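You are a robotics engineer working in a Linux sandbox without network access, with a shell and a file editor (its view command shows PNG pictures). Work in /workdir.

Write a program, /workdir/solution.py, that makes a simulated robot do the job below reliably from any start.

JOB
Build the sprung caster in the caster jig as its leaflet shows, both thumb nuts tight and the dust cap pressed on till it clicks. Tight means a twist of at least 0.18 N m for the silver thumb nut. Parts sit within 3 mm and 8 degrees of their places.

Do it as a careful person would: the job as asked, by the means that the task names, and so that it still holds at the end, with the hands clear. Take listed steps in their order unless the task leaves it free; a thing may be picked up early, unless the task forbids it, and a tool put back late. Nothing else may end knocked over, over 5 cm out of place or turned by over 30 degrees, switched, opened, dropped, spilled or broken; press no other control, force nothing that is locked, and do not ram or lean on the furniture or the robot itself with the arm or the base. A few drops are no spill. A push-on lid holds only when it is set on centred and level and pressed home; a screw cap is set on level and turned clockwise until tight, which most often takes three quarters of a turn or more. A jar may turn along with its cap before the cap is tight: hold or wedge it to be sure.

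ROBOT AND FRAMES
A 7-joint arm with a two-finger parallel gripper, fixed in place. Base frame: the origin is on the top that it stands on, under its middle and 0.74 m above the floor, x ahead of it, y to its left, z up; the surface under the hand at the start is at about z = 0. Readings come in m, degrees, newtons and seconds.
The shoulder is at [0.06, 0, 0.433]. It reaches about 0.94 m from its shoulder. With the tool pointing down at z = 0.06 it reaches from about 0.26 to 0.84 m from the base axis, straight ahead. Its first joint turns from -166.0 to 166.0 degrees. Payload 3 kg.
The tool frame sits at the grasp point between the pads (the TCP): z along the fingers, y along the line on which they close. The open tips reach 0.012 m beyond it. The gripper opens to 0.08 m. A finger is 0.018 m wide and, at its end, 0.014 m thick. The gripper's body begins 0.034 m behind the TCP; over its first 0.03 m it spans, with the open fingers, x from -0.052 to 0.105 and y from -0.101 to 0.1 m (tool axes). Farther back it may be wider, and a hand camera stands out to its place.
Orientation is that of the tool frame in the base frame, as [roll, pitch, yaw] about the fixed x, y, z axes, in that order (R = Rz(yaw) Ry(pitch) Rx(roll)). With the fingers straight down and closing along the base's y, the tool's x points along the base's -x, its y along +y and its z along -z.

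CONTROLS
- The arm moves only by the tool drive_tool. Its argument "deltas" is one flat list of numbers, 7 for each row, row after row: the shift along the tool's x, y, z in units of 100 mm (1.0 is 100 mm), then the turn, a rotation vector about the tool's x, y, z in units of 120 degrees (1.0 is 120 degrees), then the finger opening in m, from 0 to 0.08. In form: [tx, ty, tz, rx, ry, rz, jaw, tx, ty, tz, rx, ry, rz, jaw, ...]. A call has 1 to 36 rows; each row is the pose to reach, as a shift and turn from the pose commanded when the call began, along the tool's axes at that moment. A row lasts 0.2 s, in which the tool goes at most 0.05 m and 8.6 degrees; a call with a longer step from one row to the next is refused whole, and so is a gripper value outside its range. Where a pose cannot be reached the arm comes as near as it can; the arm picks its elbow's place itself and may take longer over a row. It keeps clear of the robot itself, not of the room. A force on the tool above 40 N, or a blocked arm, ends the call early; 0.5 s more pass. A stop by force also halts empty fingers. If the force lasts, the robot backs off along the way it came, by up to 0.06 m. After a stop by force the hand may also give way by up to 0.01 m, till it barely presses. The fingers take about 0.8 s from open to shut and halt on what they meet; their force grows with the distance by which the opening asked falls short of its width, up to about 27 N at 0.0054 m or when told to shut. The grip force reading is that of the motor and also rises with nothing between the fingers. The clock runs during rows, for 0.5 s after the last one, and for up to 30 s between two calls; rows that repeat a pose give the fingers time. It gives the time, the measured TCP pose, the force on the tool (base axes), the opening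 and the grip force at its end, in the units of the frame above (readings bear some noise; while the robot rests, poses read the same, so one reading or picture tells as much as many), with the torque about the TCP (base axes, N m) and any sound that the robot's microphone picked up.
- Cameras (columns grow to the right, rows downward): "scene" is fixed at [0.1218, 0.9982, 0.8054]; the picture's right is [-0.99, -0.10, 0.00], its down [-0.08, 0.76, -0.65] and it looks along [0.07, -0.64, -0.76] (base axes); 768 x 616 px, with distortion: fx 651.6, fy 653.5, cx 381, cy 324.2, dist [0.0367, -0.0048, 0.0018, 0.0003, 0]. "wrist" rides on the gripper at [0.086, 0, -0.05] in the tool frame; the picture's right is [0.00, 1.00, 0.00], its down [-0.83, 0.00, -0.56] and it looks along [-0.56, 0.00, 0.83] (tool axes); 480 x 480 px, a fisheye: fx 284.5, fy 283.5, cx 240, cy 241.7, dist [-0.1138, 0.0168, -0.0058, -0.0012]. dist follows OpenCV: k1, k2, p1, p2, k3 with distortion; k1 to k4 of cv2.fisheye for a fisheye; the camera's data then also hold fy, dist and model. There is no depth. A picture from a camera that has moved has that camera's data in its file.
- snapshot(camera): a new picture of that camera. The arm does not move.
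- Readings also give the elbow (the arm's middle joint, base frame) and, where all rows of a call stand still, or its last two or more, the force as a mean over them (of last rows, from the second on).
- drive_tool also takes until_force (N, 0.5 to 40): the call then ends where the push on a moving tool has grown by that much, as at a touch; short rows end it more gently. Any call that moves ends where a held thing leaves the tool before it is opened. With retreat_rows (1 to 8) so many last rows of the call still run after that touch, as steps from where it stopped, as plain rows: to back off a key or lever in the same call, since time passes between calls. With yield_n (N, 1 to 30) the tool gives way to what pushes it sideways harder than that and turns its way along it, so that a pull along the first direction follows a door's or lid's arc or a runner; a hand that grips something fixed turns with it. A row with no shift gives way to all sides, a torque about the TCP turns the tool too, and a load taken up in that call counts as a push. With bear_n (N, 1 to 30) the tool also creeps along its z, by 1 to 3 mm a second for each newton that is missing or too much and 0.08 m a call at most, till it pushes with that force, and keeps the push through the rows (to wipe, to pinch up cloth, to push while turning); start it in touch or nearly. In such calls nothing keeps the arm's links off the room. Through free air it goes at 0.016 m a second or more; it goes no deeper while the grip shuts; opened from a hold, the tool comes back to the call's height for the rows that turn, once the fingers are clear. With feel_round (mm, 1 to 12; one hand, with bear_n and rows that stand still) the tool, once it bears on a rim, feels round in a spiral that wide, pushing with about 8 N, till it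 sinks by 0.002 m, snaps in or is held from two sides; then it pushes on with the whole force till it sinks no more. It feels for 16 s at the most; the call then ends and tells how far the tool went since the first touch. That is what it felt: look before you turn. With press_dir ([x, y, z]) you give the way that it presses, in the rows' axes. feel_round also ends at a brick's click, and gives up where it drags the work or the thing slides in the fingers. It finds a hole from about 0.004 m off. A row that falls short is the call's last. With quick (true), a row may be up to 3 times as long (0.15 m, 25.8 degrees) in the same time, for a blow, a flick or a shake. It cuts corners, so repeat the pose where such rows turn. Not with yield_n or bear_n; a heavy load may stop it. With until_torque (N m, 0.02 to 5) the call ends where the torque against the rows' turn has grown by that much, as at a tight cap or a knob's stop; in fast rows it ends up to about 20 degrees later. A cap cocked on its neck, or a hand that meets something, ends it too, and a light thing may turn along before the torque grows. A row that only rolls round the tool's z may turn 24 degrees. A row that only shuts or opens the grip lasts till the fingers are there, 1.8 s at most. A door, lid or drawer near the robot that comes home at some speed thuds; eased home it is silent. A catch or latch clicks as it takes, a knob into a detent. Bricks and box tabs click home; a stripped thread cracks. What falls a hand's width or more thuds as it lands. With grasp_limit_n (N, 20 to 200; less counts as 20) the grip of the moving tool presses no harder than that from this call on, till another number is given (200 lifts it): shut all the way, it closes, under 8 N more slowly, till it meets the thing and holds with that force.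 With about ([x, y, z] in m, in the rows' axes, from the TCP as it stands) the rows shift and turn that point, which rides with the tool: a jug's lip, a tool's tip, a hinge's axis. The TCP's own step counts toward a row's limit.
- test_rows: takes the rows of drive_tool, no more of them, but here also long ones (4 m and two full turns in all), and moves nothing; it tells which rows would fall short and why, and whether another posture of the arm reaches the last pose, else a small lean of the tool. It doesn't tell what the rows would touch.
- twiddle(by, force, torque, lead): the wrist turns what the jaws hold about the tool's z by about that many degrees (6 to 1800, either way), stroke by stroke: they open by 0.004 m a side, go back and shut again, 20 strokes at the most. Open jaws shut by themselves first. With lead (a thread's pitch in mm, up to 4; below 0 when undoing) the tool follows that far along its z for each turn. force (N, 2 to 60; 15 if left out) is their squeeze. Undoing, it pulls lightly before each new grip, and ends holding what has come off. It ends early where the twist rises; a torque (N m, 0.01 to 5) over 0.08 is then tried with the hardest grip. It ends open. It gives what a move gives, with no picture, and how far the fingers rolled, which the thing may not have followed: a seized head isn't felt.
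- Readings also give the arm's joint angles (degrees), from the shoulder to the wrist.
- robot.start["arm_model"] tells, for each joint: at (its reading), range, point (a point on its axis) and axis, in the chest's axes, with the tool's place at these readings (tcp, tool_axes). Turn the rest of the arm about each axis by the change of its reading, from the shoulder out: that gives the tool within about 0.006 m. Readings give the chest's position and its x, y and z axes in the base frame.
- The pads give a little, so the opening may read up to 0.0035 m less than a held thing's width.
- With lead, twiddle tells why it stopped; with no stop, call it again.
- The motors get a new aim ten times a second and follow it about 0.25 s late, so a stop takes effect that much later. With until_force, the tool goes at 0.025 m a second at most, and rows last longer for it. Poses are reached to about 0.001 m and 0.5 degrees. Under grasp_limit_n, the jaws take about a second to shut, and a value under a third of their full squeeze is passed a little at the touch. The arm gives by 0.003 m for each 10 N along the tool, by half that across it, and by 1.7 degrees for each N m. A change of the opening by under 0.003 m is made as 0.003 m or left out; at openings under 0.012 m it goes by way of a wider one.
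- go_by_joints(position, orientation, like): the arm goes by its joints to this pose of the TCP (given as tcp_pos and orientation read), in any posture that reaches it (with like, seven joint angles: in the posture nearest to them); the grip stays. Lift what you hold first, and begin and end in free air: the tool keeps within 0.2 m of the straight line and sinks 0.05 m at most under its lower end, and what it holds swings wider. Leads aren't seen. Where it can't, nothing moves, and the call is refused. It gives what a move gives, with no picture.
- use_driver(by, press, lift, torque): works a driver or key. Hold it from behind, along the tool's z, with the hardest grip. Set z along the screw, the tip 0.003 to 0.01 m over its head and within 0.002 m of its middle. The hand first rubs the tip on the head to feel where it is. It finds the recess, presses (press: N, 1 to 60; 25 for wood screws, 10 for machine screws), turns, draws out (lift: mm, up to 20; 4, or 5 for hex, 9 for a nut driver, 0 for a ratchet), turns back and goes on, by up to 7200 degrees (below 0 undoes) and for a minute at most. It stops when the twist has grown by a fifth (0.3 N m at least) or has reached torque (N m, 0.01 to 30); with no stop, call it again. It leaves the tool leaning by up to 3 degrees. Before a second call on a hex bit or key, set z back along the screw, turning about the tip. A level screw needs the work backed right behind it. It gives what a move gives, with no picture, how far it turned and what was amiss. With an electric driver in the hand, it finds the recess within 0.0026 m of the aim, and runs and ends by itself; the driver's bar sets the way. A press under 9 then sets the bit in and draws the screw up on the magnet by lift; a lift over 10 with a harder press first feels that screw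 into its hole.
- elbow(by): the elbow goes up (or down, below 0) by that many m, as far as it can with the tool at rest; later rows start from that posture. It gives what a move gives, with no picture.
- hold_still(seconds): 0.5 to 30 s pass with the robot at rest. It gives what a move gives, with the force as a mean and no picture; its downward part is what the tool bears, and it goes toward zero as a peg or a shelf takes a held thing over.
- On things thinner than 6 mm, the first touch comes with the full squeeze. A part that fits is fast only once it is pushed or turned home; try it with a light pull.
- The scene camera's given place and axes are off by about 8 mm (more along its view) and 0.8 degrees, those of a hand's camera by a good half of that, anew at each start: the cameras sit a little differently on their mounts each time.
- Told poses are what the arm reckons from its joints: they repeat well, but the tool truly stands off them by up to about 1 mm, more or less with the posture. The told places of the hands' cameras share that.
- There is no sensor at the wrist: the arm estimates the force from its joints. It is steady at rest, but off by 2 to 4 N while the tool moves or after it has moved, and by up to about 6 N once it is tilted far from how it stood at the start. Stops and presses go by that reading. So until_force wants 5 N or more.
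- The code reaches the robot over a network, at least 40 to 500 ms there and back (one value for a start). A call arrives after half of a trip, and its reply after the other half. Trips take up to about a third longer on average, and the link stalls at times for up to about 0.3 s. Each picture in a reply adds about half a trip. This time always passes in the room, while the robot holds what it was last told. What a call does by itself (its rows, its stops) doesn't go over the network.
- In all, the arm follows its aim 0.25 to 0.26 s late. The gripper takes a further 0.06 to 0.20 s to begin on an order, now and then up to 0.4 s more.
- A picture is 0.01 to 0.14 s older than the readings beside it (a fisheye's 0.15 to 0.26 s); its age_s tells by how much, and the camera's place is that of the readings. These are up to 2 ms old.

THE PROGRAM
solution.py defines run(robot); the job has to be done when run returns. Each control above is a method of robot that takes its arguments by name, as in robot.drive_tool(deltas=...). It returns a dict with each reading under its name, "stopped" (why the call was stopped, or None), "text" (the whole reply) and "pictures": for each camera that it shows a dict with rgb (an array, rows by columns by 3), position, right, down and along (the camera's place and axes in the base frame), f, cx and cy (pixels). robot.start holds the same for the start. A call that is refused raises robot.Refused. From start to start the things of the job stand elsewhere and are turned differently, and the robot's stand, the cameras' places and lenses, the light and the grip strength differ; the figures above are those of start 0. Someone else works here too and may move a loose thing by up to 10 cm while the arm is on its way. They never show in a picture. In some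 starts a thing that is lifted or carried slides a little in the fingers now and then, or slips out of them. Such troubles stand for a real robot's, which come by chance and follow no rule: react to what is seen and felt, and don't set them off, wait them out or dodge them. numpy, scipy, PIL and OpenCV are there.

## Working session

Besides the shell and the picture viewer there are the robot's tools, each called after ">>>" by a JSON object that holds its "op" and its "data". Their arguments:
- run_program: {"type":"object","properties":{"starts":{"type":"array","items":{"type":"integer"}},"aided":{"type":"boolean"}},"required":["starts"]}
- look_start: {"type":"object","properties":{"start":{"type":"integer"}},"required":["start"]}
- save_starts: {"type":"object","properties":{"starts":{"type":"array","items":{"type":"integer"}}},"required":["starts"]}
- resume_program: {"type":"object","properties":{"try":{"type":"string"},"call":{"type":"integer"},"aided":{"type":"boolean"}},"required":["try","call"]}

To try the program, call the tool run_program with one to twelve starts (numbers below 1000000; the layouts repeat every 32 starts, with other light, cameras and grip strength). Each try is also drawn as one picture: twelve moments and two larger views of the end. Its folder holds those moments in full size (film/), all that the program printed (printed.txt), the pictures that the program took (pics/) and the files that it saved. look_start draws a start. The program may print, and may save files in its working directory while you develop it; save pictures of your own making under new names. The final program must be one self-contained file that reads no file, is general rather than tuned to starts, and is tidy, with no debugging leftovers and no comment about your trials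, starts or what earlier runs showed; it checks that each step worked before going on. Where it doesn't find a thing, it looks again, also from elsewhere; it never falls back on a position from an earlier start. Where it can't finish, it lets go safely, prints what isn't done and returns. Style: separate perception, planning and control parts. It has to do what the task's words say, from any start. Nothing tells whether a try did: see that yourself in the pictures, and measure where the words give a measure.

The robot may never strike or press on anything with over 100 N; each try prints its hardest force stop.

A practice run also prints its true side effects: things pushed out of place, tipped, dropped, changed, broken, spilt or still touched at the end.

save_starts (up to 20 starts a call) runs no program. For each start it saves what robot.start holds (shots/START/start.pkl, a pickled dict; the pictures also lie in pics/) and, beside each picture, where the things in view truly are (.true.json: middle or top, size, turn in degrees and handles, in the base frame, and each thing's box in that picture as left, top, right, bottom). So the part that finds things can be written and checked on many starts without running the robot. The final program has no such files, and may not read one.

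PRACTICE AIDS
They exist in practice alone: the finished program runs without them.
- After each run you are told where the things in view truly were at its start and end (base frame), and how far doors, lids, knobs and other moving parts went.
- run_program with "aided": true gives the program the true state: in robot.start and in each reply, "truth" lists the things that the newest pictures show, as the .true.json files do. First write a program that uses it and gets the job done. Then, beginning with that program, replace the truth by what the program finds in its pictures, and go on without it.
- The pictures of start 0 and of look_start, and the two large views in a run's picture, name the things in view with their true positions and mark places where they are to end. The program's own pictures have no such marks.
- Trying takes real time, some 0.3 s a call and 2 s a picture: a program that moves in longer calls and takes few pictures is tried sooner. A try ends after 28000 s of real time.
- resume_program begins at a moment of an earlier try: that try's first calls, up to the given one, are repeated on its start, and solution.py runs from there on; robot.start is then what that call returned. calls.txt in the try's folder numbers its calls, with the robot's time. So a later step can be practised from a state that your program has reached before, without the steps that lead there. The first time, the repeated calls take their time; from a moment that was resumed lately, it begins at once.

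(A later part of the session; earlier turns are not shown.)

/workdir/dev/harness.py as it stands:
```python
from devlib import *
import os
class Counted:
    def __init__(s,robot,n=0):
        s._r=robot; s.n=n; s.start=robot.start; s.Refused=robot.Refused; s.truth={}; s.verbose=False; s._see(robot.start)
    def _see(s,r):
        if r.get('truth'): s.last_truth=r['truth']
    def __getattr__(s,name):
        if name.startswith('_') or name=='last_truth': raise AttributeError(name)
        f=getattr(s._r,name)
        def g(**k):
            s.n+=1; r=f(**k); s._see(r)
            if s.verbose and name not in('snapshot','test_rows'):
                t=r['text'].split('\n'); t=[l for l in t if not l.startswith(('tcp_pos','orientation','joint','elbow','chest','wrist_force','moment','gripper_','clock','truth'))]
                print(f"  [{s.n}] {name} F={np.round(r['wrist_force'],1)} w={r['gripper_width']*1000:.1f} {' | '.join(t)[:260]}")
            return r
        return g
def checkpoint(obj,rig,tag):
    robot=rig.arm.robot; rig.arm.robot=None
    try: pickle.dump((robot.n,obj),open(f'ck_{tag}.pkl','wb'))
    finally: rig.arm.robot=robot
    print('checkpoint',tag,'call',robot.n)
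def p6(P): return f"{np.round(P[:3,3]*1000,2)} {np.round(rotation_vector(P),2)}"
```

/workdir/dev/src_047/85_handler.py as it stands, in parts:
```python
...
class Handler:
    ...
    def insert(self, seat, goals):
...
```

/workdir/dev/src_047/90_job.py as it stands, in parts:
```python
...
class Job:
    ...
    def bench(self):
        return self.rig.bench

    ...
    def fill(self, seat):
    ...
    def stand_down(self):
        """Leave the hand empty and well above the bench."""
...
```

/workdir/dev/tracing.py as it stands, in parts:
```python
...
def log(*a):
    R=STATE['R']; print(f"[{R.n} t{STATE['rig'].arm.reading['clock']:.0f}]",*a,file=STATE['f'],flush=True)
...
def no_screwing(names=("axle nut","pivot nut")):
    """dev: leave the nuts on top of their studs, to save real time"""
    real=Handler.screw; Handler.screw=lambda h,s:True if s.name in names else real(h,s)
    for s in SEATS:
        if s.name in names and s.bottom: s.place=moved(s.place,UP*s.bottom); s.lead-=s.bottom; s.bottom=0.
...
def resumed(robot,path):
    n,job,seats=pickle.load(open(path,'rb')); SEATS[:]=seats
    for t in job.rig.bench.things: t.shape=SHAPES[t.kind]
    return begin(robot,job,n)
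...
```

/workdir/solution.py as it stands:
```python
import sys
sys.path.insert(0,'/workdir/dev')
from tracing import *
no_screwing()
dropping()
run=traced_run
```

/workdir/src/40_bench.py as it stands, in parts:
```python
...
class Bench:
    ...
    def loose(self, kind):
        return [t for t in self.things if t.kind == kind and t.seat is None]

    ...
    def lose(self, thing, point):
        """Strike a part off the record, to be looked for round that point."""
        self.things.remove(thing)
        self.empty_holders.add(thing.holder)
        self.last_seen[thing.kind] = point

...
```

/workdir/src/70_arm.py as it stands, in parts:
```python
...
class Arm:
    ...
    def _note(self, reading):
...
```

```bash
cd /workdir/dev; cat ../src/65_grips.py; ls ../runs | tail -30
```

```text
# =============================================================================
# Planning: how to take hold of a part and where to let go of it
# =============================================================================

# For round parts: the width, the height on the axis where the pads meet it, and how far that spot
# may lie beyond the TCP, the best first (mm).
ROUND_GRIPS = {
    "spacer": (14.2, 0, (8, 10)), "bearing": (21.2, 0, (8, 10, 11.5)), "tube": (12.5, 0, (7, 9, 10.5)),
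    "wheel": (57.4, 0, (5, 7)), "bumper": (21.2, 8, (2, 6, 9)), "nut": (25.2, 3, (5, 7, 9)),
    "barrel": (31.4, 0, (3, 6)), "cap": (31.2, 3.5, (3, 6)),
}
# For the studded leg and the crown: the width, the spot between the pads, the headings of the lines they may close on, the depths, a cost.
OTHER_GRIPS = {
    "studded leg": [(72.2, (31.0, 9.0, 42), [16.2], (0, 8), 0), (34.5, (64.9, 5.0, 38), [102.5], (0, 5), 1)]
                   + [(7.7, (*stud, 45), range(0, 180, 15), (0,), 4) for stud in (AXLE, PIVOT)],
    "crown": [(30.0, (22, 0, 28), [90], (5, 0), 0)],
}
CROWN_LENGTHWISE = (57.8, (14, 0, 39), [0], (3, 8), 3)
# On a thin plate the fingers go this much lower than planned, and may touch what it lies on.
SINK = {"plain leg": 1.3 * MM}
HOVER = 0.05


class Grip:
    """A way to hold a part: the tool's pose in the part's frame. Grips of one style differ only by a turn about a round part's axis."""

    def __init__(self, tool, width, cost, style, wide=None):
        self.tool, self.width, self.cost, self.style = tool, width * MM, cost, style
        self.wide = wide or min(self.width + 0.012, 0.08)
        self.loose = wide or min(self.width + 0.006, 0.08)


def pinches(width, spot, closing, depths, cost, name):
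    """The grips that close on a spot along that heading, with the hand pitched in any way."""
    return [Grip(hand_pose(np.array(spot) * MM, closing - 90, pitch) @ shift(z=-depth * MM), width, cost + 0.3 * order,
                 (name, pitch, depth)) for pitch in range(-170, 181, 10) for order, depth in enumerate(depths)]


def listed_grips(entries):
    return [grip for width, spot, closings, depths, cost in entries for closing in closings for flip in (0, 180)
            for grip in pinches(width, spot, closing + flip, depths, cost, (spot, closing + flip))]


def by_corners(grips_, aside):
    """The same grips with the hand that many mm to either side, so that the pads' corners reach down to the floor."""
    return [Grip(grip.tool @ shift(x=side * MM), grip.width / MM, grip.cost, (side, *grip.style))
            for side in (-aside, aside) for grip in grips_]


def plate_grips(spots, depths, cost=0, aside=0):
    """Grips across a leg's plate, so many mm from the axle. It tapers, and squirts out if it is met by the pads' very tips."""
    def bites(tool):
        leading_corner = apply(tool, (0.009 * np.sign(tool[0, 0]), 0, FINGER_TIP))
        return tool[0, 2] < 0.01 or (tool[0, 2] < 0.7 and (leading_corner[2] - 0.003) * np.sign(tool[2, 2]) > -0.0012)

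    found = listed_grips([(37.15 + 0.344 * x - aside / 4, (x, 0.096 * x, 3), [95.5], depths, cost + abs(x - 33) / 6) for x in spots])
    return [grip for grip in (by_corners(found, aside) if aside else found) if bites(grip.tool)]


def across_grips(kind, height, depths, cost, name):
    """Grips across a round part at that height on its axis, from all round."""
    return [grip for closing in range(0, 360, 15) for grip in pinches(ROUND_GRIPS[kind][0], (0, 0, height), closing, depths, cost, name)]


@lru_cache(None)
def proper_grips(kind):
    """The grips in which a part can be put into its seat."""
    if kind == "plain leg":
        return plate_grips((33, 24, 42), (6, 8, 10.6))
    if kind not in ROUND:
        return listed_grips(OTHER_GRIPS[kind])
    _, height, depths = ROUND_GRIPS[kind]
    length = np.ptp(SHAPES[kind].points[:, 2]) / MM
    endways = [Grip(turn("x", side) @ grip.tool, length, grip.cost, ("endways", side, grip.style[2]))
               for side in (-90, 90) for grip in pinches(length, (0, 0, 0), 90, depths, 1, None)]
    return across_grips(kind, height, depths, 0, "across") + endways


@lru_cache(None)
def grips(kind):
    """Every grip on this kind of part, with those that serve only to fetch it or to turn it over."""
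    makeshift = []
    if kind == "studded leg":
        makeshift = plate_grips((33,), (6, 8, 10.6), 3)
    if kind == "plain leg":
        makeshift = plate_grips((15, 51, 3, -3), (4, 6, 8, 10.6)) + plate_grips((33, 24, 42), (11.5,), 5, aside=8)
    if kind == "crown":
        makeshift = listed_grips([CROWN_LENGTHWISE])
    if kind == "nut":
        makeshift = by_corners(across_grips(kind, ROUND_GRIPS[kind][1], (11,), 1, "across"), 6)
    if kind == "cap":
        makeshift = across_grips(kind, -4, (3, 6, 9), 1, "by the rim") + across_grips(kind, 3.5, (9,), 1, "shallow")
    return proper_grips(kind) + makeshift


def way_in(tools):
    """The upward direction along which the open fingers pass on both sides of a part."""
    return unit(UP - tools[..., :3, 1] * tools[..., 2:3, 1])


def awkwardness(kinematics, tools, most_lean=65):
    """A cost for leaning and twisting the hand; infinite where it would lean too far."""
    lean, roll = angle_between(tools[:, :3, 2], -UP), np.abs(90 - angle_between(tools[:, :3, 1], UP))
    twist = kinematics.twist(tools)
    cost = lean / 15 + roll / 10 + np.abs(twist - 25) / 200 + np.maximum(np.abs(twist - 45) - 115, 0) / 15
    return np.where((lean < most_lean) & (roll < 32), cost, np.inf)


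def rate_approach(kinematics, obstacles, tools, openings, costs, ways=None, length=HOVER, most_lean=65):
    """Add to the costs of these poses, which the hand comes to from that far along their ways; infinite where it can't."""
    costs = costs + awkwardness(kinematics, tools, most_lean)
    openings = np.broadcast_to(openings, len(tools))
    ways = length * (way_in(tools) if ways is None else np.broadcast_to(ways, (len(tools), 3)))
    trials = [(TIGHT, share, np.inf) for share in (0, 0.2, 0.45, 0.7, 1)] + [(FAIR, 0, 2.0), (ROOMY, 0, 0.6)]
    for margin, share, penalty in trials:
        left = np.isfinite(costs)
        room = obstacles.headroom(moved(tools[left], ways[left] * share), openings[left], margin)
        costs[left] += np.where(room < -1e-4, penalty, 0)
    for share in (0, 1):
        left = np.isfinite(costs)
        costs[left] += obstacles.strain(kinematics, moved(tools[left], ways[left] * share)) / 2
    return costs


class RoughGrips:
    """Grips by the very edges of the pads, with the hand askew, which still do to fetch a round part out of a corner."""

    def __init__(self, kinematics, obstacles, thing, most_bias):
        self.kinematics, self.obstacles, self.thing, self.most_bias = kinematics, obstacles, thing, most_bias
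        self.width = ROUND_GRIPS[thing.kind][0]
        corners = thing.shape.corners()
        widest = corners[np.hypot(corners[:, 0], corners[:, 1]) > (self.width / 2 - 1) * MM, 2]
        self.band = np.arange(widest.min(), widest.max(), 0.5 * MM)

    def _tools(self, trials):
        """A trial is the hand's facing, pitch and roll, the x and z of the part's middle in the tool's frame, and a bias."""
        tools = np.tile(pose(self.thing.middle), (len(trials), 1, 1))
        tools[:, :3, :3] = Rotation.from_euler("ZYX", trials[:, :3], degrees=True).as_matrix() @ hand_pose((0, 0, 0), 0)[:3, :3]
        return moved(tools, -tools[:, :3, 0] * trials[:, 3:4] - tools[:, :3, 2] * trials[:, 4:5])

    def _purchase(self, tools, bias=0.0):
        """How long a line each pad has on the part's side, the shorter of the two, and how far askew they meet it.

        The lines may lie off the part's widest place by the bias, as a share of its radius: friction still holds it there.
        """
        axis, closing = self.thing.pose[:3, 2], tools[:, :3, 1]
        side = unit(closing - np.outer(closing @ axis, axis)) * self.width * MM / 2
        aside = np.cross(axis, side) * np.reshape(bias, (-1, 1))
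        lines = apply(self.thing.pose, np.outer(self.band, UP)) + np.stack([aside + side, aside - side], 1)[:, :, None]
        x, _, z = np.einsum("nsbj,njk->knsb", lines - tools[:, None, None, :3, 3], tools[:, :3, :3])
        on_pad = (np.abs(x) < 0.007) & (-0.005 < z) & (z < 0.0115)
        return on_pad.sum(2).min(1) * 0.5 * MM, np.abs(90 - angle_between(closing, axis))

    def _opening(self, skew):
        return np.minimum(self.width * MM + 0.008 + 0.003 * np.round(skew / 15), 0.08)

    def _rate(self, trials):
        """The trials' costs, and by how much the hand would have to be higher."""
        tools = self._tools(trials)
        bias = trials[:, 5] * self.most_bias
        purchase, skew = self._purchase(tools, bias)
        costs = awkwardness(self.kinematics, tools) / 2 + skew / 10 + 0.015 / np.clip(purchase, 1e-9, 0.008) + 10 * np.abs(bias)
        costs[(purchase < 0.003) | (skew > 30) | (np.abs(trials[:, 5]) > 1)] = np.inf
        lack = np.zeros(len(tools))
        for margin, height in ((CLOSE, 0), (CLOSE, 0.02), (CLOSE, HOVER), (TIGHT, 0), (FAIR, 0)):
            left = np.isfinite(costs) & (lack < 0.02)
            poses = moved(tools[left], way_in(tools[left]) * height)
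            shortfall = np.maximum(-self.obstacles.headroom(poses, self._opening(skew[left]), margin), 0)
            if margin == CLOSE:
                lack[left] = np.maximum(lack[left], shortfall)
            else:
                costs[left] += shortfall > 0
        for height in (0, HOVER):
            left = np.isfinite(costs) & (lack < 0.02)
            costs[left] += self.obstacles.strain(self.kinematics, moved(tools[left], way_in(tools[left]) * height)) / 2
        return np.where(lack < 0.02, costs + 2 * lack / MM, np.inf), lack

    def search(self):
        """The best grips that a few rounds of random trials turn up."""
        random = np.random.default_rng(len(self.thing.failed_grips))
        low, high = np.array([[0, -60, -30, -0.016, 0, -1], [360, 60, 30, 0.016, 0.01 + self.thing.shape.radius, 1]])
        trials = random.uniform(low, high, (50000, 6))
        for spread in (0.04, 0.03, 0.02, 0.01, 0.01):
            best = trials[cheapest(self._rate(trials)[0])[:60]]
            if len(best) == 0:
                return []
            trials = np.vstack([best, np.repeat(best, 30, 0) + random.normal(0, spread, (30 * len(best), 6)) * (high - low)])
        costs, lack = self._rate(trials)
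        tools = self._tools(trials[cheapest(np.where(lack > 0, np.inf, costs))[::20]])
        return [Grip(inverse(self.thing.pose) @ tool, self.width, 0, "rough", opening)
                for tool, opening in zip(tools, self._opening(self._purchase(tools)[1]))]


class Plan:
    """A grip, the part's pose as that grip reckons it, and goals for the part, the best first.

    A goal is a pose and how far before it the hand must stop. The pose is in the frame of the
    part's seat or, if the plan only parks the part on the bench, in the base frame.
    """

    def __init__(self, where, grip, goals, parks=False):
        self.where, self.grip, self.goals, self.parks = where, grip, goals, parks


class GripPlanner:
    """Plans the moving of one part to its seat, by way of a free place on the bench if need be."""

    def __init__(self, kinematics, bench, thing, seat):
        self.kinematics, self.bench, self.thing, self.seat = kinematics, bench, thing, seat
        self.others = Obstacles(bench, (thing,))

    @cached_property
    def picks(self):
        """The cost, the part's pose and the grip for every way to take the part, the best first."""
        options = [(where, grip) for where in alike_poses(self.thing.kind, self.thing.pose) for grip in grips(self.thing.kind)]
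        tools = np.array([where @ grip.tool for where, grip in options])
        costs = np.array([grip.cost for _, grip in options])
        for failed in self.thing.failed_grips:
            costs += 3 * (np.abs(tools - failed)[:, :3, 1:3].max((1, 2)) < 0.4)
        costs = rate_approach(self.kinematics, Obstacles(self.bench), tools, [grip.wide for _, grip in options], costs)
        return [(costs[k], *options[k]) for k in cheapest(costs)]

    @property
    def difficulty(self):
        overhung = self.others.overhang(apply(self.thing.pose, self.thing.shape.points))
        return self.picks[0][0] + 3 * overhung if self.picks else np.inf

    def _seatings(self, styles):
        """For each of these styles of grip, the cost, the grip and the shortfall of every way to seat the part, the best first."""
        home, way = self.bench.home(self.seat)
        options = [grip for grip in proper_grips(self.thing.kind) if grip.style in styles and (home @ grip.tool)[2, 2] < -0.6
                   and (self.thing.kind != "nut" or grip.style[:2] == ("across", 0))]
        if not options:
            return {}
        tools, loose = home @ np.array([grip.tool for grip in options]), [grip.loose for grip in options]
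        rooms = [self.others.headroom(tools, opening, TIGHT) for opening in (loose, [grip.width + 0.002 for grip in options])]
        short = -np.min(rooms, 0, initial=0)
        costs = np.where(short <= self.seat.drop + 1e-4, short / 0.02, np.inf)
        short[short < 0.001] = 0
        tools = moved(tools, np.outer(short, UP))
        costs = rate_approach(self.kinematics, self.others, tools, loose, costs, way, self.seat.lead + 0.012)
        seatings = {}
        for k in cheapest(costs):
            seatings.setdefault(options[k].style, []).append((costs[k], options[k], short[k]))
        return seatings

    @property
    def seat_is_blocked(self):
        return not self._seatings({grip.style for grip in proper_grips(self.thing.kind)})

    def direct(self):
        """Plans that bring the part straight to its seat, the best first."""
        seatings = self._seatings({grip.style for _, _, grip in self.picks})
        picks = [pick for pick in self.picks if pick[2].style in seatings]
        for _, where, grip in sorted(picks, key=lambda pick: pick[0] + seatings[pick[2].style][0][0]):
            yield Plan(where, grip, [(alike.tool @ inverse(grip.tool), short) for _, alike, short in seatings[grip.style]])

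    @cached_property
    def _free_places(self):
        """Places on the bare bench, well within reach, the roomiest first."""
        spacing = 0.005
        grid = np.stack(np.meshgrid(np.arange(-0.44, 0.56, spacing), np.arange(BENCH_FRONT, 0.3, spacing), [0]), -1)[:, :, 0]
        places = apply(self.bench.jig, grid) * [1, 1, 0]
        heights = np.pad(self.others.relief(BARE).under(places)[1:-1, 1:-1], 1, constant_values=0.01)
        heights[distance(places, self.bench.jig[:3, 3]) < 0.07] = 0.1
        for origin in self.bench.hauled_from.values():
            heights[distance(places, origin[:3, 3]) < 0.15] = 0.02
        gap, gap_to_tall = (ndimage.distance_transform_edt(heights <= limit) * spacing for limit in (0, 0.035))
        merit = np.minimum(gap, 0.07) + np.minimum(gap_to_tall, 0.13) - 0.1 * distance(places, self.bench.jig[:3, 3])
        radius = distance(places[..., :2], self.kinematics.shoulder[:2])
        merit[(radius < 0.33) | (radius > 0.64) | (gap < self.thing.shape.radius + 0.015)] = -np.inf
        chosen = []
        while len(chosen) < 10 and np.isfinite(merit.max()):
            chosen.append(places.reshape(-1, 3)[merit.argmax()])
            merit[distance(places, chosen[-1]) < 0.04] = -np.inf
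        return chosen

    def _parkings(self, grip, held):
        """Goals that stand the part on the bench tilted as it is in the pose "held", the best first."""
        held = turn("z", -heading(-(held @ grip.tool)[:3, 0])) @ held
        outline = apply(held, self.thing.shape.points)
        held = moved(held, [*-outline.mean(0)[:2], -outline[:, 2].min()])
        short = max(TIGHT[1] - apply(held @ grip.tool, hand_points(round(grip.wide, 3)))[:, 2].min(), 0)
        if short > 0.003 or not self._free_places:
            return []
        facings = np.arange(-90, 181, 30)
        targets = np.array([pose(place) @ turn("z", self.kinematics.bearing(place) + facing) @ held
                            for place in self._free_places for facing in facings])
        costs = np.repeat(np.arange(len(self._free_places)) * 0.3, len(facings))
        tools = moved(targets @ grip.tool, short * UP)
        costs = rate_approach(self.kinematics, self.others, tools, grip.wide, costs, UP, most_lean=85)
        return [(targets[k], short) for k in cheapest(costs)]

    def _tilts(self, grip):
        """Poses of the held part for setting it down, each with a cost for how it would topple and come to lie."""
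        wanted, options = self.bench.home(self.seat)[0][2, :3], []
        for pitch in range(-60, 81, 10):
            held = hand_pose((0, 0, 0), 0, pitch) @ inverse(grip.tool)
            rest = settled(self.thing.kind, held[2, :3])
            amiss, fall = (tilt_between(self.thing.kind, rest, other) for other in (wanted, held[2, :3]))
            options.append((amiss / 10 + fall / 8 + abs(pitch) / 60 + 3 * (abs(pitch - 5) > 60), held))
        return sorted(options, key=lambda option: option[0])

    def by_parking(self):
        """Plans that set the part down again, within easy reach and as near to the right way up as can be."""
        best_of_style = {grip.style: (cost, where, grip) for cost, where, grip in reversed(self.picks)}
        options = [(cost + more, where, grip, held) for cost, where, grip in best_of_style.values()
                   for more, held in self._tilts(grip)]
        for _, where, grip, held in sorted(options, key=lambda option: option[0]):
            goals = self._parkings(grip, held)
            if goals:
                yield Plan(where, grip, goals, parks=True)

    def by_rough_grip(self):
        """Plans that take the part as best they can and set it down in the open, tilted as it now is."""
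        where = self.thing.pose
        for most_bias in (0, 0.5) if self.thing.kind in ROUND else ():
            for grip in RoughGrips(self.kinematics, self.others, self.thing, most_bias).search():
                goals = self._parkings(grip, where)
                if goals:
                    yield Plan(where, grip, goals, parks=True)

    def tamping_tools(self):
        """Upright poses of the tool with the fingertips on the seated ring, the best first."""
        top = apply(self.bench.home(self.seat)[0], UP * self.seat.top)
        tools = np.array([hand_pose(top + UP * FINGER_TIP, facing) for facing in range(0, 360, 15)])
        return tools[cheapest(rate_approach(self.kinematics, self.others, moved(tools, 0.003 * UP), 0.02, 0.0))]

    def resting_places(self, grip):
        """Goals for setting down the part that is held so."""
        return next(filter(None, (self._parkings(grip, held) for _, held in self._tilts(grip))), [])
047_start343
047_start344
047_start346
047_start348
048_start357
048_start358
048_start359
048_start362
048_start363
048_start365
048_start366
048_start367
048_start370
048_start373
048_start374
048_start379
049_start379
050_start379
051_start384
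051_start385
051_start387
051_start388
051_start392
051_start393
051_start396
051_start401
051_start403
051_start408
051_start410
051_start413
```

```bash
cd /workdir/dev; for r in 051_start401 051_start403; do echo == $r; grep -n -E "inspect |Not fin|NO WAY|no room" ../runs/$r/log.txt | tail -12 | cut -c1-220; cat ../runs/$r/printed.txt | tail -5; done; cat ../src/50_kinematics.py; cat t_why.py
```

```text
== 051_start401
284:[663 t1076] inspect nut v663 d[-0.1 -0.2 -0. ] r[ 0.  -0.1 -0.3] at [380.9 831.9   7.8] tilt 0 steady True s0.59 TRUE[1.1 0.1 0.2] tilt 0 
285:[663 t1076] _make_way !! the hand has no room to handle the nut
288:[669 t1086] inspect nut v669 d[ 0.2  0.2 -0. ] r[-0.  -0.  -0.3] at [381.1 832.1   7.8] tilt 0 steady True s0.62 TRUE[ 0.9 -0.1  0.2] tilt 0 
289:[669 t1086] _make_way !! the hand has no room to handle the nut
292:[675 t1096] inspect nut v675 d[-0.2  0.1  0. ] r[-0.1 -0.1 -0. ] at [380.9 832.2   7.8] tilt 0 steady True s0.61 TRUE[ 1.1 -0.2  0.2] tilt 0 
293:[675 t1096] _make_way !! the hand has no room to handle the nut
296:[681 t1106] inspect nut v681 d[ 0.1 -0.2 -0. ] r[-0.  -0.  -0.2] at [381.  832.    7.8] tilt 0 steady True s0.61 TRUE[ 1.  -0.   0.2] tilt 0 
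297:[681 t1106] _make_way !! the hand has no room to handle the nut
300:[687 t1115] inspect nut v687 d[-0.4  0.1 -0. ] r[-0.  -0.  -0.2] at [380.6 832.1   7.7] tilt 1 steady True s0.6 TRUE[ 1.4 -0.1  0.3] tilt 0 
301:[687 t1115] _make_way !! the hand has no room to handle the nut
304:[693 t1125] inspect nut v693 d[ 0.5 -0.4  0. ] r[ 0.  -0.1  0. ] at [381.1 831.8   7.7] tilt 1 steady True s0.6 TRUE[0.9 0.2 0.3] tilt 0 
305:[693 t1125] _make_way !! the hand has no room to handle the nut
pivot nut: the hand has no room to handle the nut
pivot nut: the hand has no room to handle the nut
pivot nut: the hand has no room to handle the nut
Not finished: the pivot nut could not be fitted. Not fitted: pivot nut, barrel, dust cap.
real 1942s cpu 236s
== 051_start403
166:[408 t704] inspect bumper v408 d[-0.2 -0.2 -0. ] r[ 0.  0. -0.] at [353.2 835.   19.5] tilt 0 steady True s0.88 TRUE[-0.2  0.   0.5] tilt 0 
167:[408 t704] _make_way !! the hand has no room to handle the bumper
170:[414 t724] inspect bumper v414 d[0.  0.2 0. ] r[ 0. -0. -0.] at [353.2 835.2  19.6] tilt 0 steady True s0.88 TRUE[-0.2 -0.2  0.4] tilt 0 
171:[414 t724] _make_way !! the hand has no room to handle the bumper
174:[420 t737] inspect bumper v420 d[0.3 0.1 0. ] r[-0.  -0.  -0.2] at [353.5 835.3  19.6] tilt 0 steady True s0.86 TRUE[-0.5 -0.3  0.4] tilt 0 
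175:[420 t737] _make_way !! the hand has no room to handle the bumper
178:[426 t759] inspect bumper v426 d[-0.1 -0.2  0. ] r[0. 0. 0.] at [353.4 835.   19.6] tilt 0 steady True s0.88 TRUE[-0.4 -0.   0.4] tilt 0 
179:[426 t759] _make_way !! the hand has no room to handle the bumper
182:[432 t780] inspect bumper v432 d[-0.   0.1  0. ] r[ 0.  -0.1  0.1] at [353.4 835.2  19.6] tilt 0 steady True s0.89 TRUE[-0.4 -0.2  0.4] tilt 0 
183:[432 t780] _make_way !! the hand has no room to handle the bumper
186:[438 t801] inspect bumper v438 d[-0.1 -0.1 -0. ] r[-0.  -0.  -0.3] at [353.2 835.   19.6] tilt 0 steady True s0.91 TRUE[-0.2 -0.   0.4] tilt 0 
187:[438 t801] _make_way !! the hand has no room to handle the bumper
bumper: the hand has no room to handle the bumper
bumper: the hand has no room to handle the bumper
bumper: the hand has no room to handle the bumper
Not finished: the bumper could not be fitted. Not fitted: bumper, plain leg, axle nut, pivot nut, barrel, dust cap.
real 1459s cpu 248s


# =============================================================================
# Planning: the arm's kinematics
# =============================================================================

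class Kinematics:
    """The arm's chain, from the model that the robot gives at the start. It works on many poses at once."""

    def __init__(self, start):
        model = start["arm_model"]
        chest = pose(start["chest position"], np.array(start["chest axes"], float).T)
        self.at = np.radians(model["at"])
        low, high = np.array(model["range"], float).T
        spare = np.array([5, 5, 5, 2, 5, 3, 10])
        self.low, self.high = np.radians(low + spare), np.radians(high - spare)
        self.low[3] = np.radians(38)
        self.points = apply(chest, model["point"])
        self.axes = unit(np.array(model["axis"]) @ chest[:3, :3].T)
        self.screws = np.zeros((7, 4, 4))
        self.screws[:, :3, :3] = np.cross(np.eye(3), self.axes[:, None])
        self.screws[:, :3, 3] = np.cross(self.points, self.axes)
        self.tool = measured_pose(start)
        self.shoulder = self.points[1]

    def chain(self, joints):
        """For rows of joint angles: the tool's poses, and each joint's point and axis."""
        link, points, axes = np.tile(np.eye(4), (len(joints), 1, 1)), [], []
        for angle, point, axis, screw in zip((joints - self.at).T[..., None, None], self.points, self.axes, self.screws):
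            points.append(link[:, :3, :3] @ point + link[:, :3, 3])
            axes.append(link[:, :3, :3] @ axis)
            link = link @ (np.eye(4) + np.sin(angle) * screw + (1 - np.cos(angle)) * (screw @ screw))
        return link @ self.tool, np.stack(points, 1), np.stack(axes, 1)

    def _step(self, joints, targets, tidy):
        """One step toward the targets. Returns the new joint angles and how far off the old ones were."""
        tools, points, axes = self.chain(joints)
        turning = Rotation.from_matrix(targets[:, :3, :3] @ tools[:, :3, :3].transpose(0, 2, 1)).as_rotvec()
        error = np.hstack([targets[:, :3, 3] - tools[:, :3, 3], 0.3 * turning])
        miss = np.linalg.norm(error, axis=1)
        error = (error * 0.12 / np.maximum(miss, 0.12)[:, None])[..., None]
        effects = np.concatenate([np.cross(axes, tools[:, None, :3, 3] - points), 0.3 * axes], 2)
        wish, free = -tidy * joints * [0, 0, 0.15, 0, 0.05, 0, 0], np.ones_like(joints)
        for _ in range(2):
            rows = effects * free[..., None]
            jacobian = rows.transpose(0, 2, 1)
            weights = np.linalg.solve(jacobian @ rows + 2e-4 * np.eye(6), error - jacobian @ wish[..., None])
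            change = wish * free + (rows @ weights)[..., 0]
            free[((joints <= self.low) & (change < 0)) | ((joints >= self.high) & (change > 0))] = 0
        return np.clip(joints + change, self.low, self.high), miss

    def solve(self, targets):
        """Joint angles for each target in the plain elbow-up posture, with room to spare; NaN where there are none."""
        targets = np.reshape(targets, (-1, 4, 4))
        joints = np.tile(np.radians([0, 30, 0, 125, 0, 25, 0]), (len(targets), 1))
        joints[:, 0], joints[:, 6] = np.radians(self.bearing(targets[:, :3, 3])), -np.radians(self.twist(targets))
        unsolved = np.arange(len(targets))
        for step in range(25):
            if len(unsolved):
                joints[unsolved], miss = self._step(joints[unsolved], targets[unsolved], step < 6)
                unsolved = unsolved[(miss > 0.001) | (step < 6)]
        joints[unsolved] = np.nan
        return joints

    def aloft(self, bearing, twist=0.0):
        """A pose high in the middle of the arm's range."""
        return hand_pose(self.shoulder * [1, 1, 0] + apply(turn("z", bearing), [0.36, 0, 0.38]), bearing + twist)

    def bearing(self, positions):
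        return heading(np.asarray(positions) - self.shoulder)

    def twist(self, tools):
        """How far the hand is turned about its own z from facing away from the shoulder."""
        x, z = tools[..., :3, 0], tools[..., :3, 2]
        level_x = x + x[..., 2:] * (z - UP) / np.maximum(1 - z[..., 2:], 1e-6)
        return (heading(-level_x) - self.bearing(tools[..., :3, 3]) + 125) % 360 - 125


def measured_pose(reading):
    return pose(reading["tcp_pos"], Rotation.from_euler("xyz", reading["orientation"], degrees=True).as_matrix())


def hand_pose(position, facing, pitch=0.0):
    """Fingers down, the camera looking along the heading; a pitch above 0 lifts the camera's side."""
    return pose(position) @ turn("z", facing) @ turn("y", pitch) @ pose(axes=np.diag([-1.0, 1.0, -1.0]))
from t_plan import *
def upto(b,name):
    for seat in SEATS:
        if seat.name==name: return b.loose(seat.kind)[0],seat
        th=b.loose(seat.kind)[0]; th.pose=b.home(seat)[0]; th.seat=seat
def name(shape): return next((k for k,v in SHAPES.items() if v is shape),{id(FIXTURE_SHAPE):'fixture',id(WALL_SHAPE):'wall',id(STAND_SHAPE):'stand'}.get(id(shape)))
def culprit(b,tool,opening):
    R=Relief(b.jig,b.solids(),*TIGHT); q=hand_points(round(opening,3)); P=apply(tool,q); k=(P[:,2]-R.under(P)).argmin(); best=(0,'floor')
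    for s in b.solids():
        h=Relief(b.jig,[s],*TIGHT).under(P[k])
        if h>best[0]+1e-4 and h>.0016: best=(h,name(s[0]))
    return best[1],(q[k]*1000).round().astype(int).tolist(),(P[k]*1000).round().astype(int).tolist()
if __name__=='__main__':
  for a in sys.argv[1:]:
    s,nm=a.split(':'); b,kin=bench_for(int(s)); th,seat=upto(b,next(x.name for x in SEATS if x.name.startswith(nm)))
    O=Obstacles(b); opts=[(w,g) for w in alike_poses(th.kind,th.pose) for g in grips(th.kind)]
    T=np.array([w@g.tool for w,g in opts]); ok=np.isfinite(awkwardness(kin,T)); opts=[o for o,k in zip(opts,ok) if k]; T=T[ok]
    room=O.headroom(T,[g.wide for _,g in opts],TIGHT); ik=np.isfinite(kin.solve(T)[:,0]); ik2=np.isfinite(kin.solve(moved(T,way_in(T)*HOVER))[:,0]); st=np.isfinite(O.strain(kin,T))
    print(f'{a}: at {th.middle.round(3)} jig{apply(inverse(b.jig),th.middle)[:2].round(3)} r{distance(th.middle[:2],kin.shoulder[:2]):.3f} n{len(T)} free{(room>-1e-4).sum()} ik{ik.sum()} both{(ik&(room>-1e-4)).sum()} +hover{(ik&ik2&(room>-1e-4)).sum()} +arm{(st&(room>-1e-4)).sum()}')
    seen=set()
    for k in sorted(np.flatnonzero(ik&ik2),key=lambda k:-room[k]):
        c=culprit(b,T[k],opts[k][1].wide)
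        if c[0] in seen: continue
        seen.add(c[0]); print(f'    {sty(opts[k][1])} twist{kin.twist(T[k]):.0f} room{room[k]*1000:.1f} {c}')
        if len(seen)>1 or room[k]<-.01: break
```

```bash
cd /workdir/runs; ls 051_start401 | grep -v '^v[0-9]' | head -30; ls | wc -l; grep -n -E "take_stock|=====" 051_start401/log.txt | cut -c1-330 | head -30; echo; grep -n -E "take_stock|=====" 051_start403/log.txt | cut -c1-330 | head
```

```text
calls.txt
ck00.pkl
ck01.pkl
ck02.pkl
ck03.pkl
ck04.pkl
ck05.pkl
ck06.pkl
ck07.pkl
ck08.pkl
ck09.pkl
ck10.pkl
ck11.pkl
film
film.png
log.txt
pics
printed.txt
solution.py
148
7:[42 t46] take_stock v27,30,33,36,39,42 leaflet [619.2 309.3 131.6]; wide board [242.2 647.1  11.5] TRUE[ 1.8 -1.1  0.5] tilt 0; narrow board [278.4 103.   11.5]; studded leg [159.3 764.5  41.1] TRUE[ 1.7 -1.5  0.9] tilt 14; wheel [113.4 324.5  14.8] TRUE[ 1.6 -0.5  0.2] tilt 0; bumper [164.3 437.5  19.5] TRUE[ 1.7 -0.5  0.5] t
8:[42 t46] ===== studded leg real 159 cpu 25 peak 276MB now 171
21:[69 t104] ===== lower spacer real 225 cpu 31 peak 291MB now 168
35:[93 t137] ===== lower bearing real 274 cpu 34 peak 291MB now 173
49:[118 t174] ===== crush tube real 345 cpu 38 peak 293MB now 174
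64:[142 t206] ===== wheel real 417 cpu 42 peak 294MB now 176
76:[170 t247] ===== upper bearing real 493 cpu 47 peak 301MB now 173
92:[202 t293] ===== upper spacer real 579 cpu 51 peak 301MB now 172
108:[234 t337] ===== crown real 663 cpu 55 peak 301MB now 177
130:[282 t408] ===== bumper real 800 cpu 64 peak 309MB now 172
198:[417 t606] ===== plain leg real 1211 cpu 97 peak 347MB now 189
229:[498 t756] take_stock v476,480,483,486,489,492,495,498 leaflet [620.1 308.4 131.6]; wide board [243.3 647.2  11.5]; narrow board [290.4 102.8  11.5] TRUE[0.6 0.2 0.5] tilt 0; nut [432.6 365.9   7.8] TRUE[ 0.4 -0.9  0.2] tilt 0; nut [402.1 759.    7.8] TRUE[ 0.9 -1.   0.2] tilt 0 (17s)
230:[498 t756] ===== axle nut real 1451 cpu 131 peak 349MB now 189
244:[525 t807] ===== pivot nut real 1531 cpu 137 peak 349MB now 187
254:[568 t896] take_stock v549,553,556,559,562,565,568 leaflet [620.2 306.9 131.6]; wide board [242.9 647.4  11.5]; narrow board [290.1 103.4  11.5] TRUE[ 0.9 -0.4  0.5] tilt 0; nut [382.2 844.7  12.3] TRUE[ -0.2 -12.7  -4.3] tilt 0 (22s)

7:[42 t49] take_stock v27,30,33,36,39,42 leaflet [642.7 413.  131.6]; wide board [295.6 615.   11.5] TRUE[-0.6 -0.   0.5] tilt 0; narrow board [349.3 184.5  11.5]; studded leg [121.8 607.4  31.4] TRUE[ 0.2 -0.4  0.6] tilt 0; wheel [428.1 368.5  14.8] TRUE[-0.1 -0.5  0.2] tilt 0; bumper [409.3 753.8  19.5] TRUE[-0.3  0.2  0.5] ti
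8:[42 t49] ===== studded leg real 141 cpu 18 peak 273MB now 169
21:[69 t105] ===== lower spacer real 227 cpu 26 peak 289MB now 173
36:[94 t142] ===== lower bearing real 281 cpu 30 peak 289MB now 175
50:[118 t177] ===== crush tube real 339 cpu 33 peak 290MB now 177
64:[142 t211] ===== wheel real 407 cpu 37 peak 293MB now 178
77:[170 t254] ===== upper bearing real 489 cpu 43 peak 300MB now 178
93:[203 t304] ===== upper spacer real 585 cpu 47 peak 300MB now 175
109:[235 t349] ===== crown real 674 cpu 51 peak 300MB now 175
124:[260 t384] ===== bumper real 746 cpu 55 peak 300MB now 175
```

```bash
cd /workdir/dev; cat res.py; cat t_top.py; for r in 051_start385 051_start413; do echo == $r; grep -n -E "=====|DROPPED|_check_hold|search " ../runs/$r/log.txt | tail -9 | cut -c1-200; done; sed -n '300,306p' ../runs/051_start413/calls.txt | cut -c1-200
```

```text
"""python res.py RUN FIRST LAST [noscrew]: solution.py that goes on from a checkpoint; prints the call to resume at"""
import sys,pickle
run,first,last=sys.argv[1],int(sys.argv[2]),int(sys.argv[3])
ck=f'/workdir/runs/{run}/ck{first:02d}.pkl'
open('/workdir/solution.py','w').write(f'''import sys
sys.path.insert(0,'/workdir/dev')
from tracing import *
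def run(robot):
    job=resumed(robot,{ck!r})
    fresh={{}}; exec(open('/workdir/src/45_seats.py').read(),vars(lib).copy(),fresh)
    for s,f in zip(SEATS,fresh['SEATS']): s.__dict__.update(f.__dict__)
    {'no_screwing()' if 'noscrew' in sys.argv else ''}
    try:
        for seat in SEATS[{first}:{last}+1]:
            job.fill(seat); job.put_boards_back()
        print('done')
    except Exception: log(traceback.format_exc()); print(traceback.format_exc()[-300:])
    job.stand_down(); log('END')
''')
import lib
print('call',pickle.load(open(ck,'rb'))[0])
from vw import *
def test(run,ns,kind,truth=None,lose=True):
    vs=[tv(run,n) for n in ns]; b=vs[0].bench
    if lose:
        t=min(b.loose(kind),key=lambda t:distance(t.middle,b.jig[:3,3]),default=None)
        if t is not None and distance(t.middle,b.jig[:3,3])<.15: b.things.remove(t)
    t0=time.time()
    for p in PERCHES:
        pl=likely_places(b,vs,kind,JIG_AREA,p)[:6]; print('  ',p,[(np.round((x-truth)*1000).astype(int).tolist()) for x in pl])
    r=sightings(b,vs,kind,JIG_AREA,PERCHES)
    print(run,kind,[(round(s.merit,2),((s.middle-truth)*1000).round().tolist(),round(float(angle_between(s.pose[:3,2],UP)))) for s in r],f'{time.time()-t0:.0f}s')
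    return [draw(v,[(SHAPES[kind],s.pose) for s in r[:2]] or [(SHAPES['jig'],b.jig)],260,1.4,centre=v.project(apply(b.jig,[0.01,0,.06]))) for v in vs]
if __name__=='__main__':
    ims=test('051_start413',(308,311,314),'crown',np.array([.603,-.202,.069]))+test('051_start385',(511,514,517),'nut',np.array([.394,.024,.087]))
    save(ims,3)
== 051_start385
193:[388 t668] ===== plain leg real 1272 cpu 93 peak 341MB now 185
209:[413 t714] ===== axle nut real 1357 cpu 97 peak 341MB now 183
232:[463 t790] ===== pivot nut real 1497 cpu 108 peak 341MB now 183
248:[507 t872] DROPPED nut [392.6 -23.6 117.8] None
251:[510 t876] _check_hold !! the nut has slipped out of the fingers
269:[604 t1066] search nut (195s)
293:[698 t1236] search nut (179s)
322:[804 t1440] search !! the arm stopped on its way: fell short
328:[826 t1473] search nut (39s)
== 051_start413
81:[193 t278] ===== wheel real 518 cpu 54 peak 334MB now 185
93:[221 t319] ===== upper bearing real 588 cpu 59 peak 334MB now 180
109:[254 t366] ===== upper spacer real 666 cpu 63 peak 334MB now 186
125:[287 t410] ===== crown real 760 cpu 66 peak 334MB now 179
135:[304 t431] DROPPED crown [ 602.1 -189.1  135.7] None
138:[307 t435] _check_hold !! the crown has slipped out of the fingers
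151:[387 t558] search crown (170s)
160:[470 t705] search crown (220s)
170:[558 t834] search crown (227s)
300 425.4 s drive_tool
301 426.6 s drive_tool
302 426.8 s test_rows
303 429.6 s drive_tool
304 431.3 s drive_tool
305 432.9 s drive_tool
306 434.1 s drive_tool
```

```bash
cd /workdir/dev; sed -n '232,252p' ../runs/051_start385/log.txt | cut -c1-200; echo; sed -n '125,139p' ../runs/051_start413/log.txt | cut -c1-200
cat > res_lost.py <<'E'
"""python res_lost.py RUN SEAT CALL x y z: go on from just after a drop"""
import sys
run,first,call=sys.argv[1],int(sys.argv[2]),int(sys.argv[3]); at=[float(a)/1000 for a in sys.argv[4:7]]
ck=f'/workdir/runs/{run}/ck{first:02d}.pkl'
open('/workdir/solution.py','w').write(f'''import sys
sys.path.insert(0,'/workdir/dev')
from tracing import *
def run(robot):
    job=resumed(robot,{ck!r}); STATE['R'].n={call}
    arm=job.rig.arm; arm._note(robot.start); arm.aim=arm.tool; arm.jaw=float(np.clip(arm.width,0,.08))
    no_screwing()
    seat=SEATS[{first}]
    for t in job.bench.loose(seat.kind): job.bench.lose(t,np.array({at}))
    try:
        job.fill(seat); print('done')
    except Exception: log(traceback.format_exc()); print(traceback.format_exc()[-300:])
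    job.stand_down(); log('END')
''')
E
python res_lost.py 051_start413 7 307 602 -189 120; cat ../solution.py
```

```text
[463 t790] ===== pivot nut real 1497 cpu 108 peak 341MB now 183
[469 t802] inspect nut v466,469 d[ 1.2 -0.9  0. ] r[-0.3 -2.9  8.7] at [ 209.3 -139.3   10.9] tilt 50 steady True s0.33 TRUE[-0.3  2.3  1.1] tilt 54 (14s)
[473 t814] track nut v466,469,473 True d[ 0.7 -0.   0.2] r[-0.2 -0.  -1. ] s0.60 TRUE[-1.   2.3  0.8] tilt 54 
[475 t819] _descend lag [ 0.  -0.7 -0. ] aim [0. 0. 0.] F[-1.6  0.3  1.6] 
[476 t819] track nut v466,469,473,476 True d[0.  0.1 0. ] r[-0.4  0.  -1.5] s0.56 TRUE[-1.   2.2  0.8] tilt 54 
[478 t821] track_in_hand v478 d[ 0.3 -0.6  0. ] r[ 0.  -0.1 -0.1] s0.53 TRUE[0.1 2.  0.7] tilt 53 
[478 t821] grasp nut True style (6, 'across', 80, 11) w24.8 twist -42 lean 33 (23s)
[483 t830] _look_at_load v483 d[0.1 0.5 0.4] r[0.  0.2 0. ] s0.52 
[488 t840] park done (22s)
[494 t847] inspect nut v491,494 d[ 1.   6.  -1.6] r[-21.2  22.4 -47.9] at [323.7 210.7   7.8] tilt 0 steady True s0.64 TRUE[-0.7  1.3  0.2] tilt 0 (16s)
[497 t856] track nut v491,494,497 True d[ 0.2 -0.1 -0. ] r[-0.   0.  -0.1] s0.63 TRUE[-0.9  1.3  0.2] tilt 0 
[499 t861] _descend lag [-0.6 -0.5 -0.2] aim [0. 0. 0.] F[-0.4  0.5  1.5] 
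[500 t861] track nut v491,494,497,500 True d[-0.1 -0.3  0.7] r[-0.1 -0.  -1.5] s0.57 TRUE[-0.8  1.6 -0.5] tilt 0 
[502 t864] track_in_hand v502 d[-0.1  0.3 -0. ] r[-0.1  0.1 -0.1] s0.63 TRUE[-1.2  1.2 -0.5] tilt 0 
[502 t864] grasp nut True style ('across', 0, 5) w25.1 twist 22 lean 0 (22s)
[506 t870] act drive_tool None None z117.9 j7 -36  
[507 t872] DROPPED nut [392.6 -23.6 117.8] None
[507 t872] drive injected slip F[-0.4  0.6  1.4] w0.0 {}  [] 
[507 t872] travel !! the arm stopped on its way: injected slip
[510 t876] _check_hold !! the nut has slipped out of the fingers
[511 t876] track_assembly v511 d[-0.3 -0.2  0. ] r[-0.  -0.   0.1] T 

[287 t410] ===== crown real 760 cpu 66 peak 334MB now 179
[290 t414] track_board narrow board v290 True d[-0.1  0.1  0. ] r[0. 0. 0.] 
[290 t414] track crown v290 True d[-0.   0.2 -0.4] r[ 0.1 -0.1  0.3] s0.88 TRUE[-0.2 -0.4  0.4] tilt 90 
[290 t414] inspect crown v290 d[-0.1  0.3 -0.4] r[ 0.1 -0.1  0.3] at [ 696.2 -361.6   29.6] tilt 0 steady True s0.86 TRUE[-0.2 -0.4  0.4] tilt 90 
[293 t417] track crown v290,293 True d[ 0.1  0.1 -0.1] r[-0.1 -0.1 -0.2] s0.77 TRUE[-0.3 -0.5  0.5] tilt 90 
[296 t422] _descend lag [-0.2  0.8  0.2] aim [0.8 0.6 1. ] F[-0.7  0.5 -0.2] 
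[297 t422] track crown v290,293,297 True d[-0.1 -0.  -0.2] r[ 0.   0.1 -0. ] s0.72 TRUE[-0.2 -0.5  0.6] tilt 90 
[299 t424] track_in_hand v299 d[ 0.1  0.1 -0. ] r[-0.1  0.  -0.4] s0.70 TRUE[-0.4 -0.2  0.6] tilt 90 
[299 t424] grasp crown True style (((22, 0, 28), 90), 0, 5) w29.8 twist 7 lean 0 (16s)
[303 t430] act drive_tool None None z135.8 j7 21  
[304 t431] DROPPED crown [ 602.1 -189.1  135.7] None
[304 t431] drive injected slip F[-1.8  2.  -1.7] w0.0 {}  [] (8s)
[304 t431] travel !! the arm stopped on its way: injected slip
[307 t435] _check_hold !! the crown has slipped out of the fingers
[308 t435] track_assembly v308 d[0.9 1.  0. ] r[ 0.   0.  -0.7] T 
import sys
sys.path.insert(0,'/workdir/dev')
from tracing import *
def run(robot):
    job=resumed(robot,'/workdir/runs/051_start413/ck07.pkl'); STATE['R'].n=307
    arm=job.rig.arm; arm._note(robot.start); arm.aim=arm.tool; arm.jaw=float(np.clip(arm.width,0,.08))
    no_screwing()
    seat=SEATS[7]
    for t in job.bench.loose(seat.kind): job.bench.lose(t,np.array([0.602, -0.189, 0.12]))
    try:
        job.fill(seat); print('done')
    except Exception: log(traceback.format_exc()); print(traceback.format_exc()[-300:])
    job.stand_down(); log('END')
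```

>>> {"op": "resume_program", "data": {"try": "051_start413", "call": 307, "aided": true}}

```text
start 413: the program ran to its end; ended at 621 s after 82 calls; force stops 0; side effects: none; picture: runs/052_start413/film.png
truly, at the start (base frame, m): studded fork leg middle [0.279, 0.102, 0.032], turned -165.0 degrees; plain fork leg middle [0.672, -0.427, 0.021], turned -23.0 degrees; gold axle spacer middle [0.354, 0.064, 0.022], turned -45.0 degrees; blue-sealed bearing middle [0.403, 0.113, 0.022], turned -45.0 degrees; gold axle spacer middle [0.392, 0.025, 0.022], turned -45.0 degrees; blue-sealed bearing middle [0.442, 0.074, 0.022], turned -45.0 degrees; black crush tube middle [0.397, -0.093, 0.023], turned -45.0 degrees; yellow urethane wheel middle [0.684, -0.106, 0.015], turned 83.0 degrees; green bumper middle [0.437, -0.172, 0.02], turned 138.0 degrees; fork crown middle [0.696, -0.362, 0.03], turned 179.0 degrees; stem barrel middle [0.679, -0.273, 0.026], turned -37.0 degrees; silver thumb nut middle [0.451, -0.117, 0.01], turned 24.0 degrees; silver thumb nut middle [0.824, -0.179, 0.008], turned 75.0 degrees; black dust cap middle [0.733, -0.296, 0.026], turned 163.0 degrees; wide caster kitting board middle [0.41, 0.007, 0.012], turned -45.0 degrees; caster leaflet middle [0.784, 0.095, 0.133], turned -40.0 degrees
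truly, at the end (base frame, m): studded fork leg middle [0.579, -0.161, 0.065], turned -30.0 degrees; plain fork leg middle [0.672, -0.427, 0.021], turned -23.0 degrees; gold axle spacer middle [0.55, -0.145, 0.073], turned -53.0 degrees; blue-sealed bearing middle [0.549, -0.148, 0.066], turned -64.0 degrees; yellow urethane wheel middle [0.548, -0.152, 0.058], turned 99.0 degrees; green bumper middle [0.437, -0.172, 0.02], turned 138.0 degrees; fork crown middle [0.431, -0.313, 0.02], turned 180.0 degrees; stem barrel middle [0.679, -0.273, 0.026], turned -41.0 degrees; silver thumb nut middle [0.451, -0.117, 0.01], turned 25.0 degrees; silver thumb nut middle [0.824, -0.179, 0.008], turned 75.0 degrees; black dust cap middle [0.733, -0.296, 0.026], turned 161.0 degrees; wide caster kitting board middle [0.41, 0.007, 0.012], turned -45.0 degrees; narrow caster kitting board middle [0.699, -0.363, 0.012], turned -23.0 degrees; caster leaflet middle [0.784, 0.095, 0.133], turned -40.0 degrees
crown: the crown jams
   ~^^^^^^^^
  File "/workdir/src/90_job.py", line 108, in fill
    self.scout.inspect_host(seat)
    ~~~~~~~~~~~~~~~~~~~~~~~^^^^^^
  File "/workdir/src/80_scout.py", line 78, in inspect_host
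    raise Impasse("the caster no longer lies in the jig")
lib.Impasse: the caster no longer lies in the jig
```

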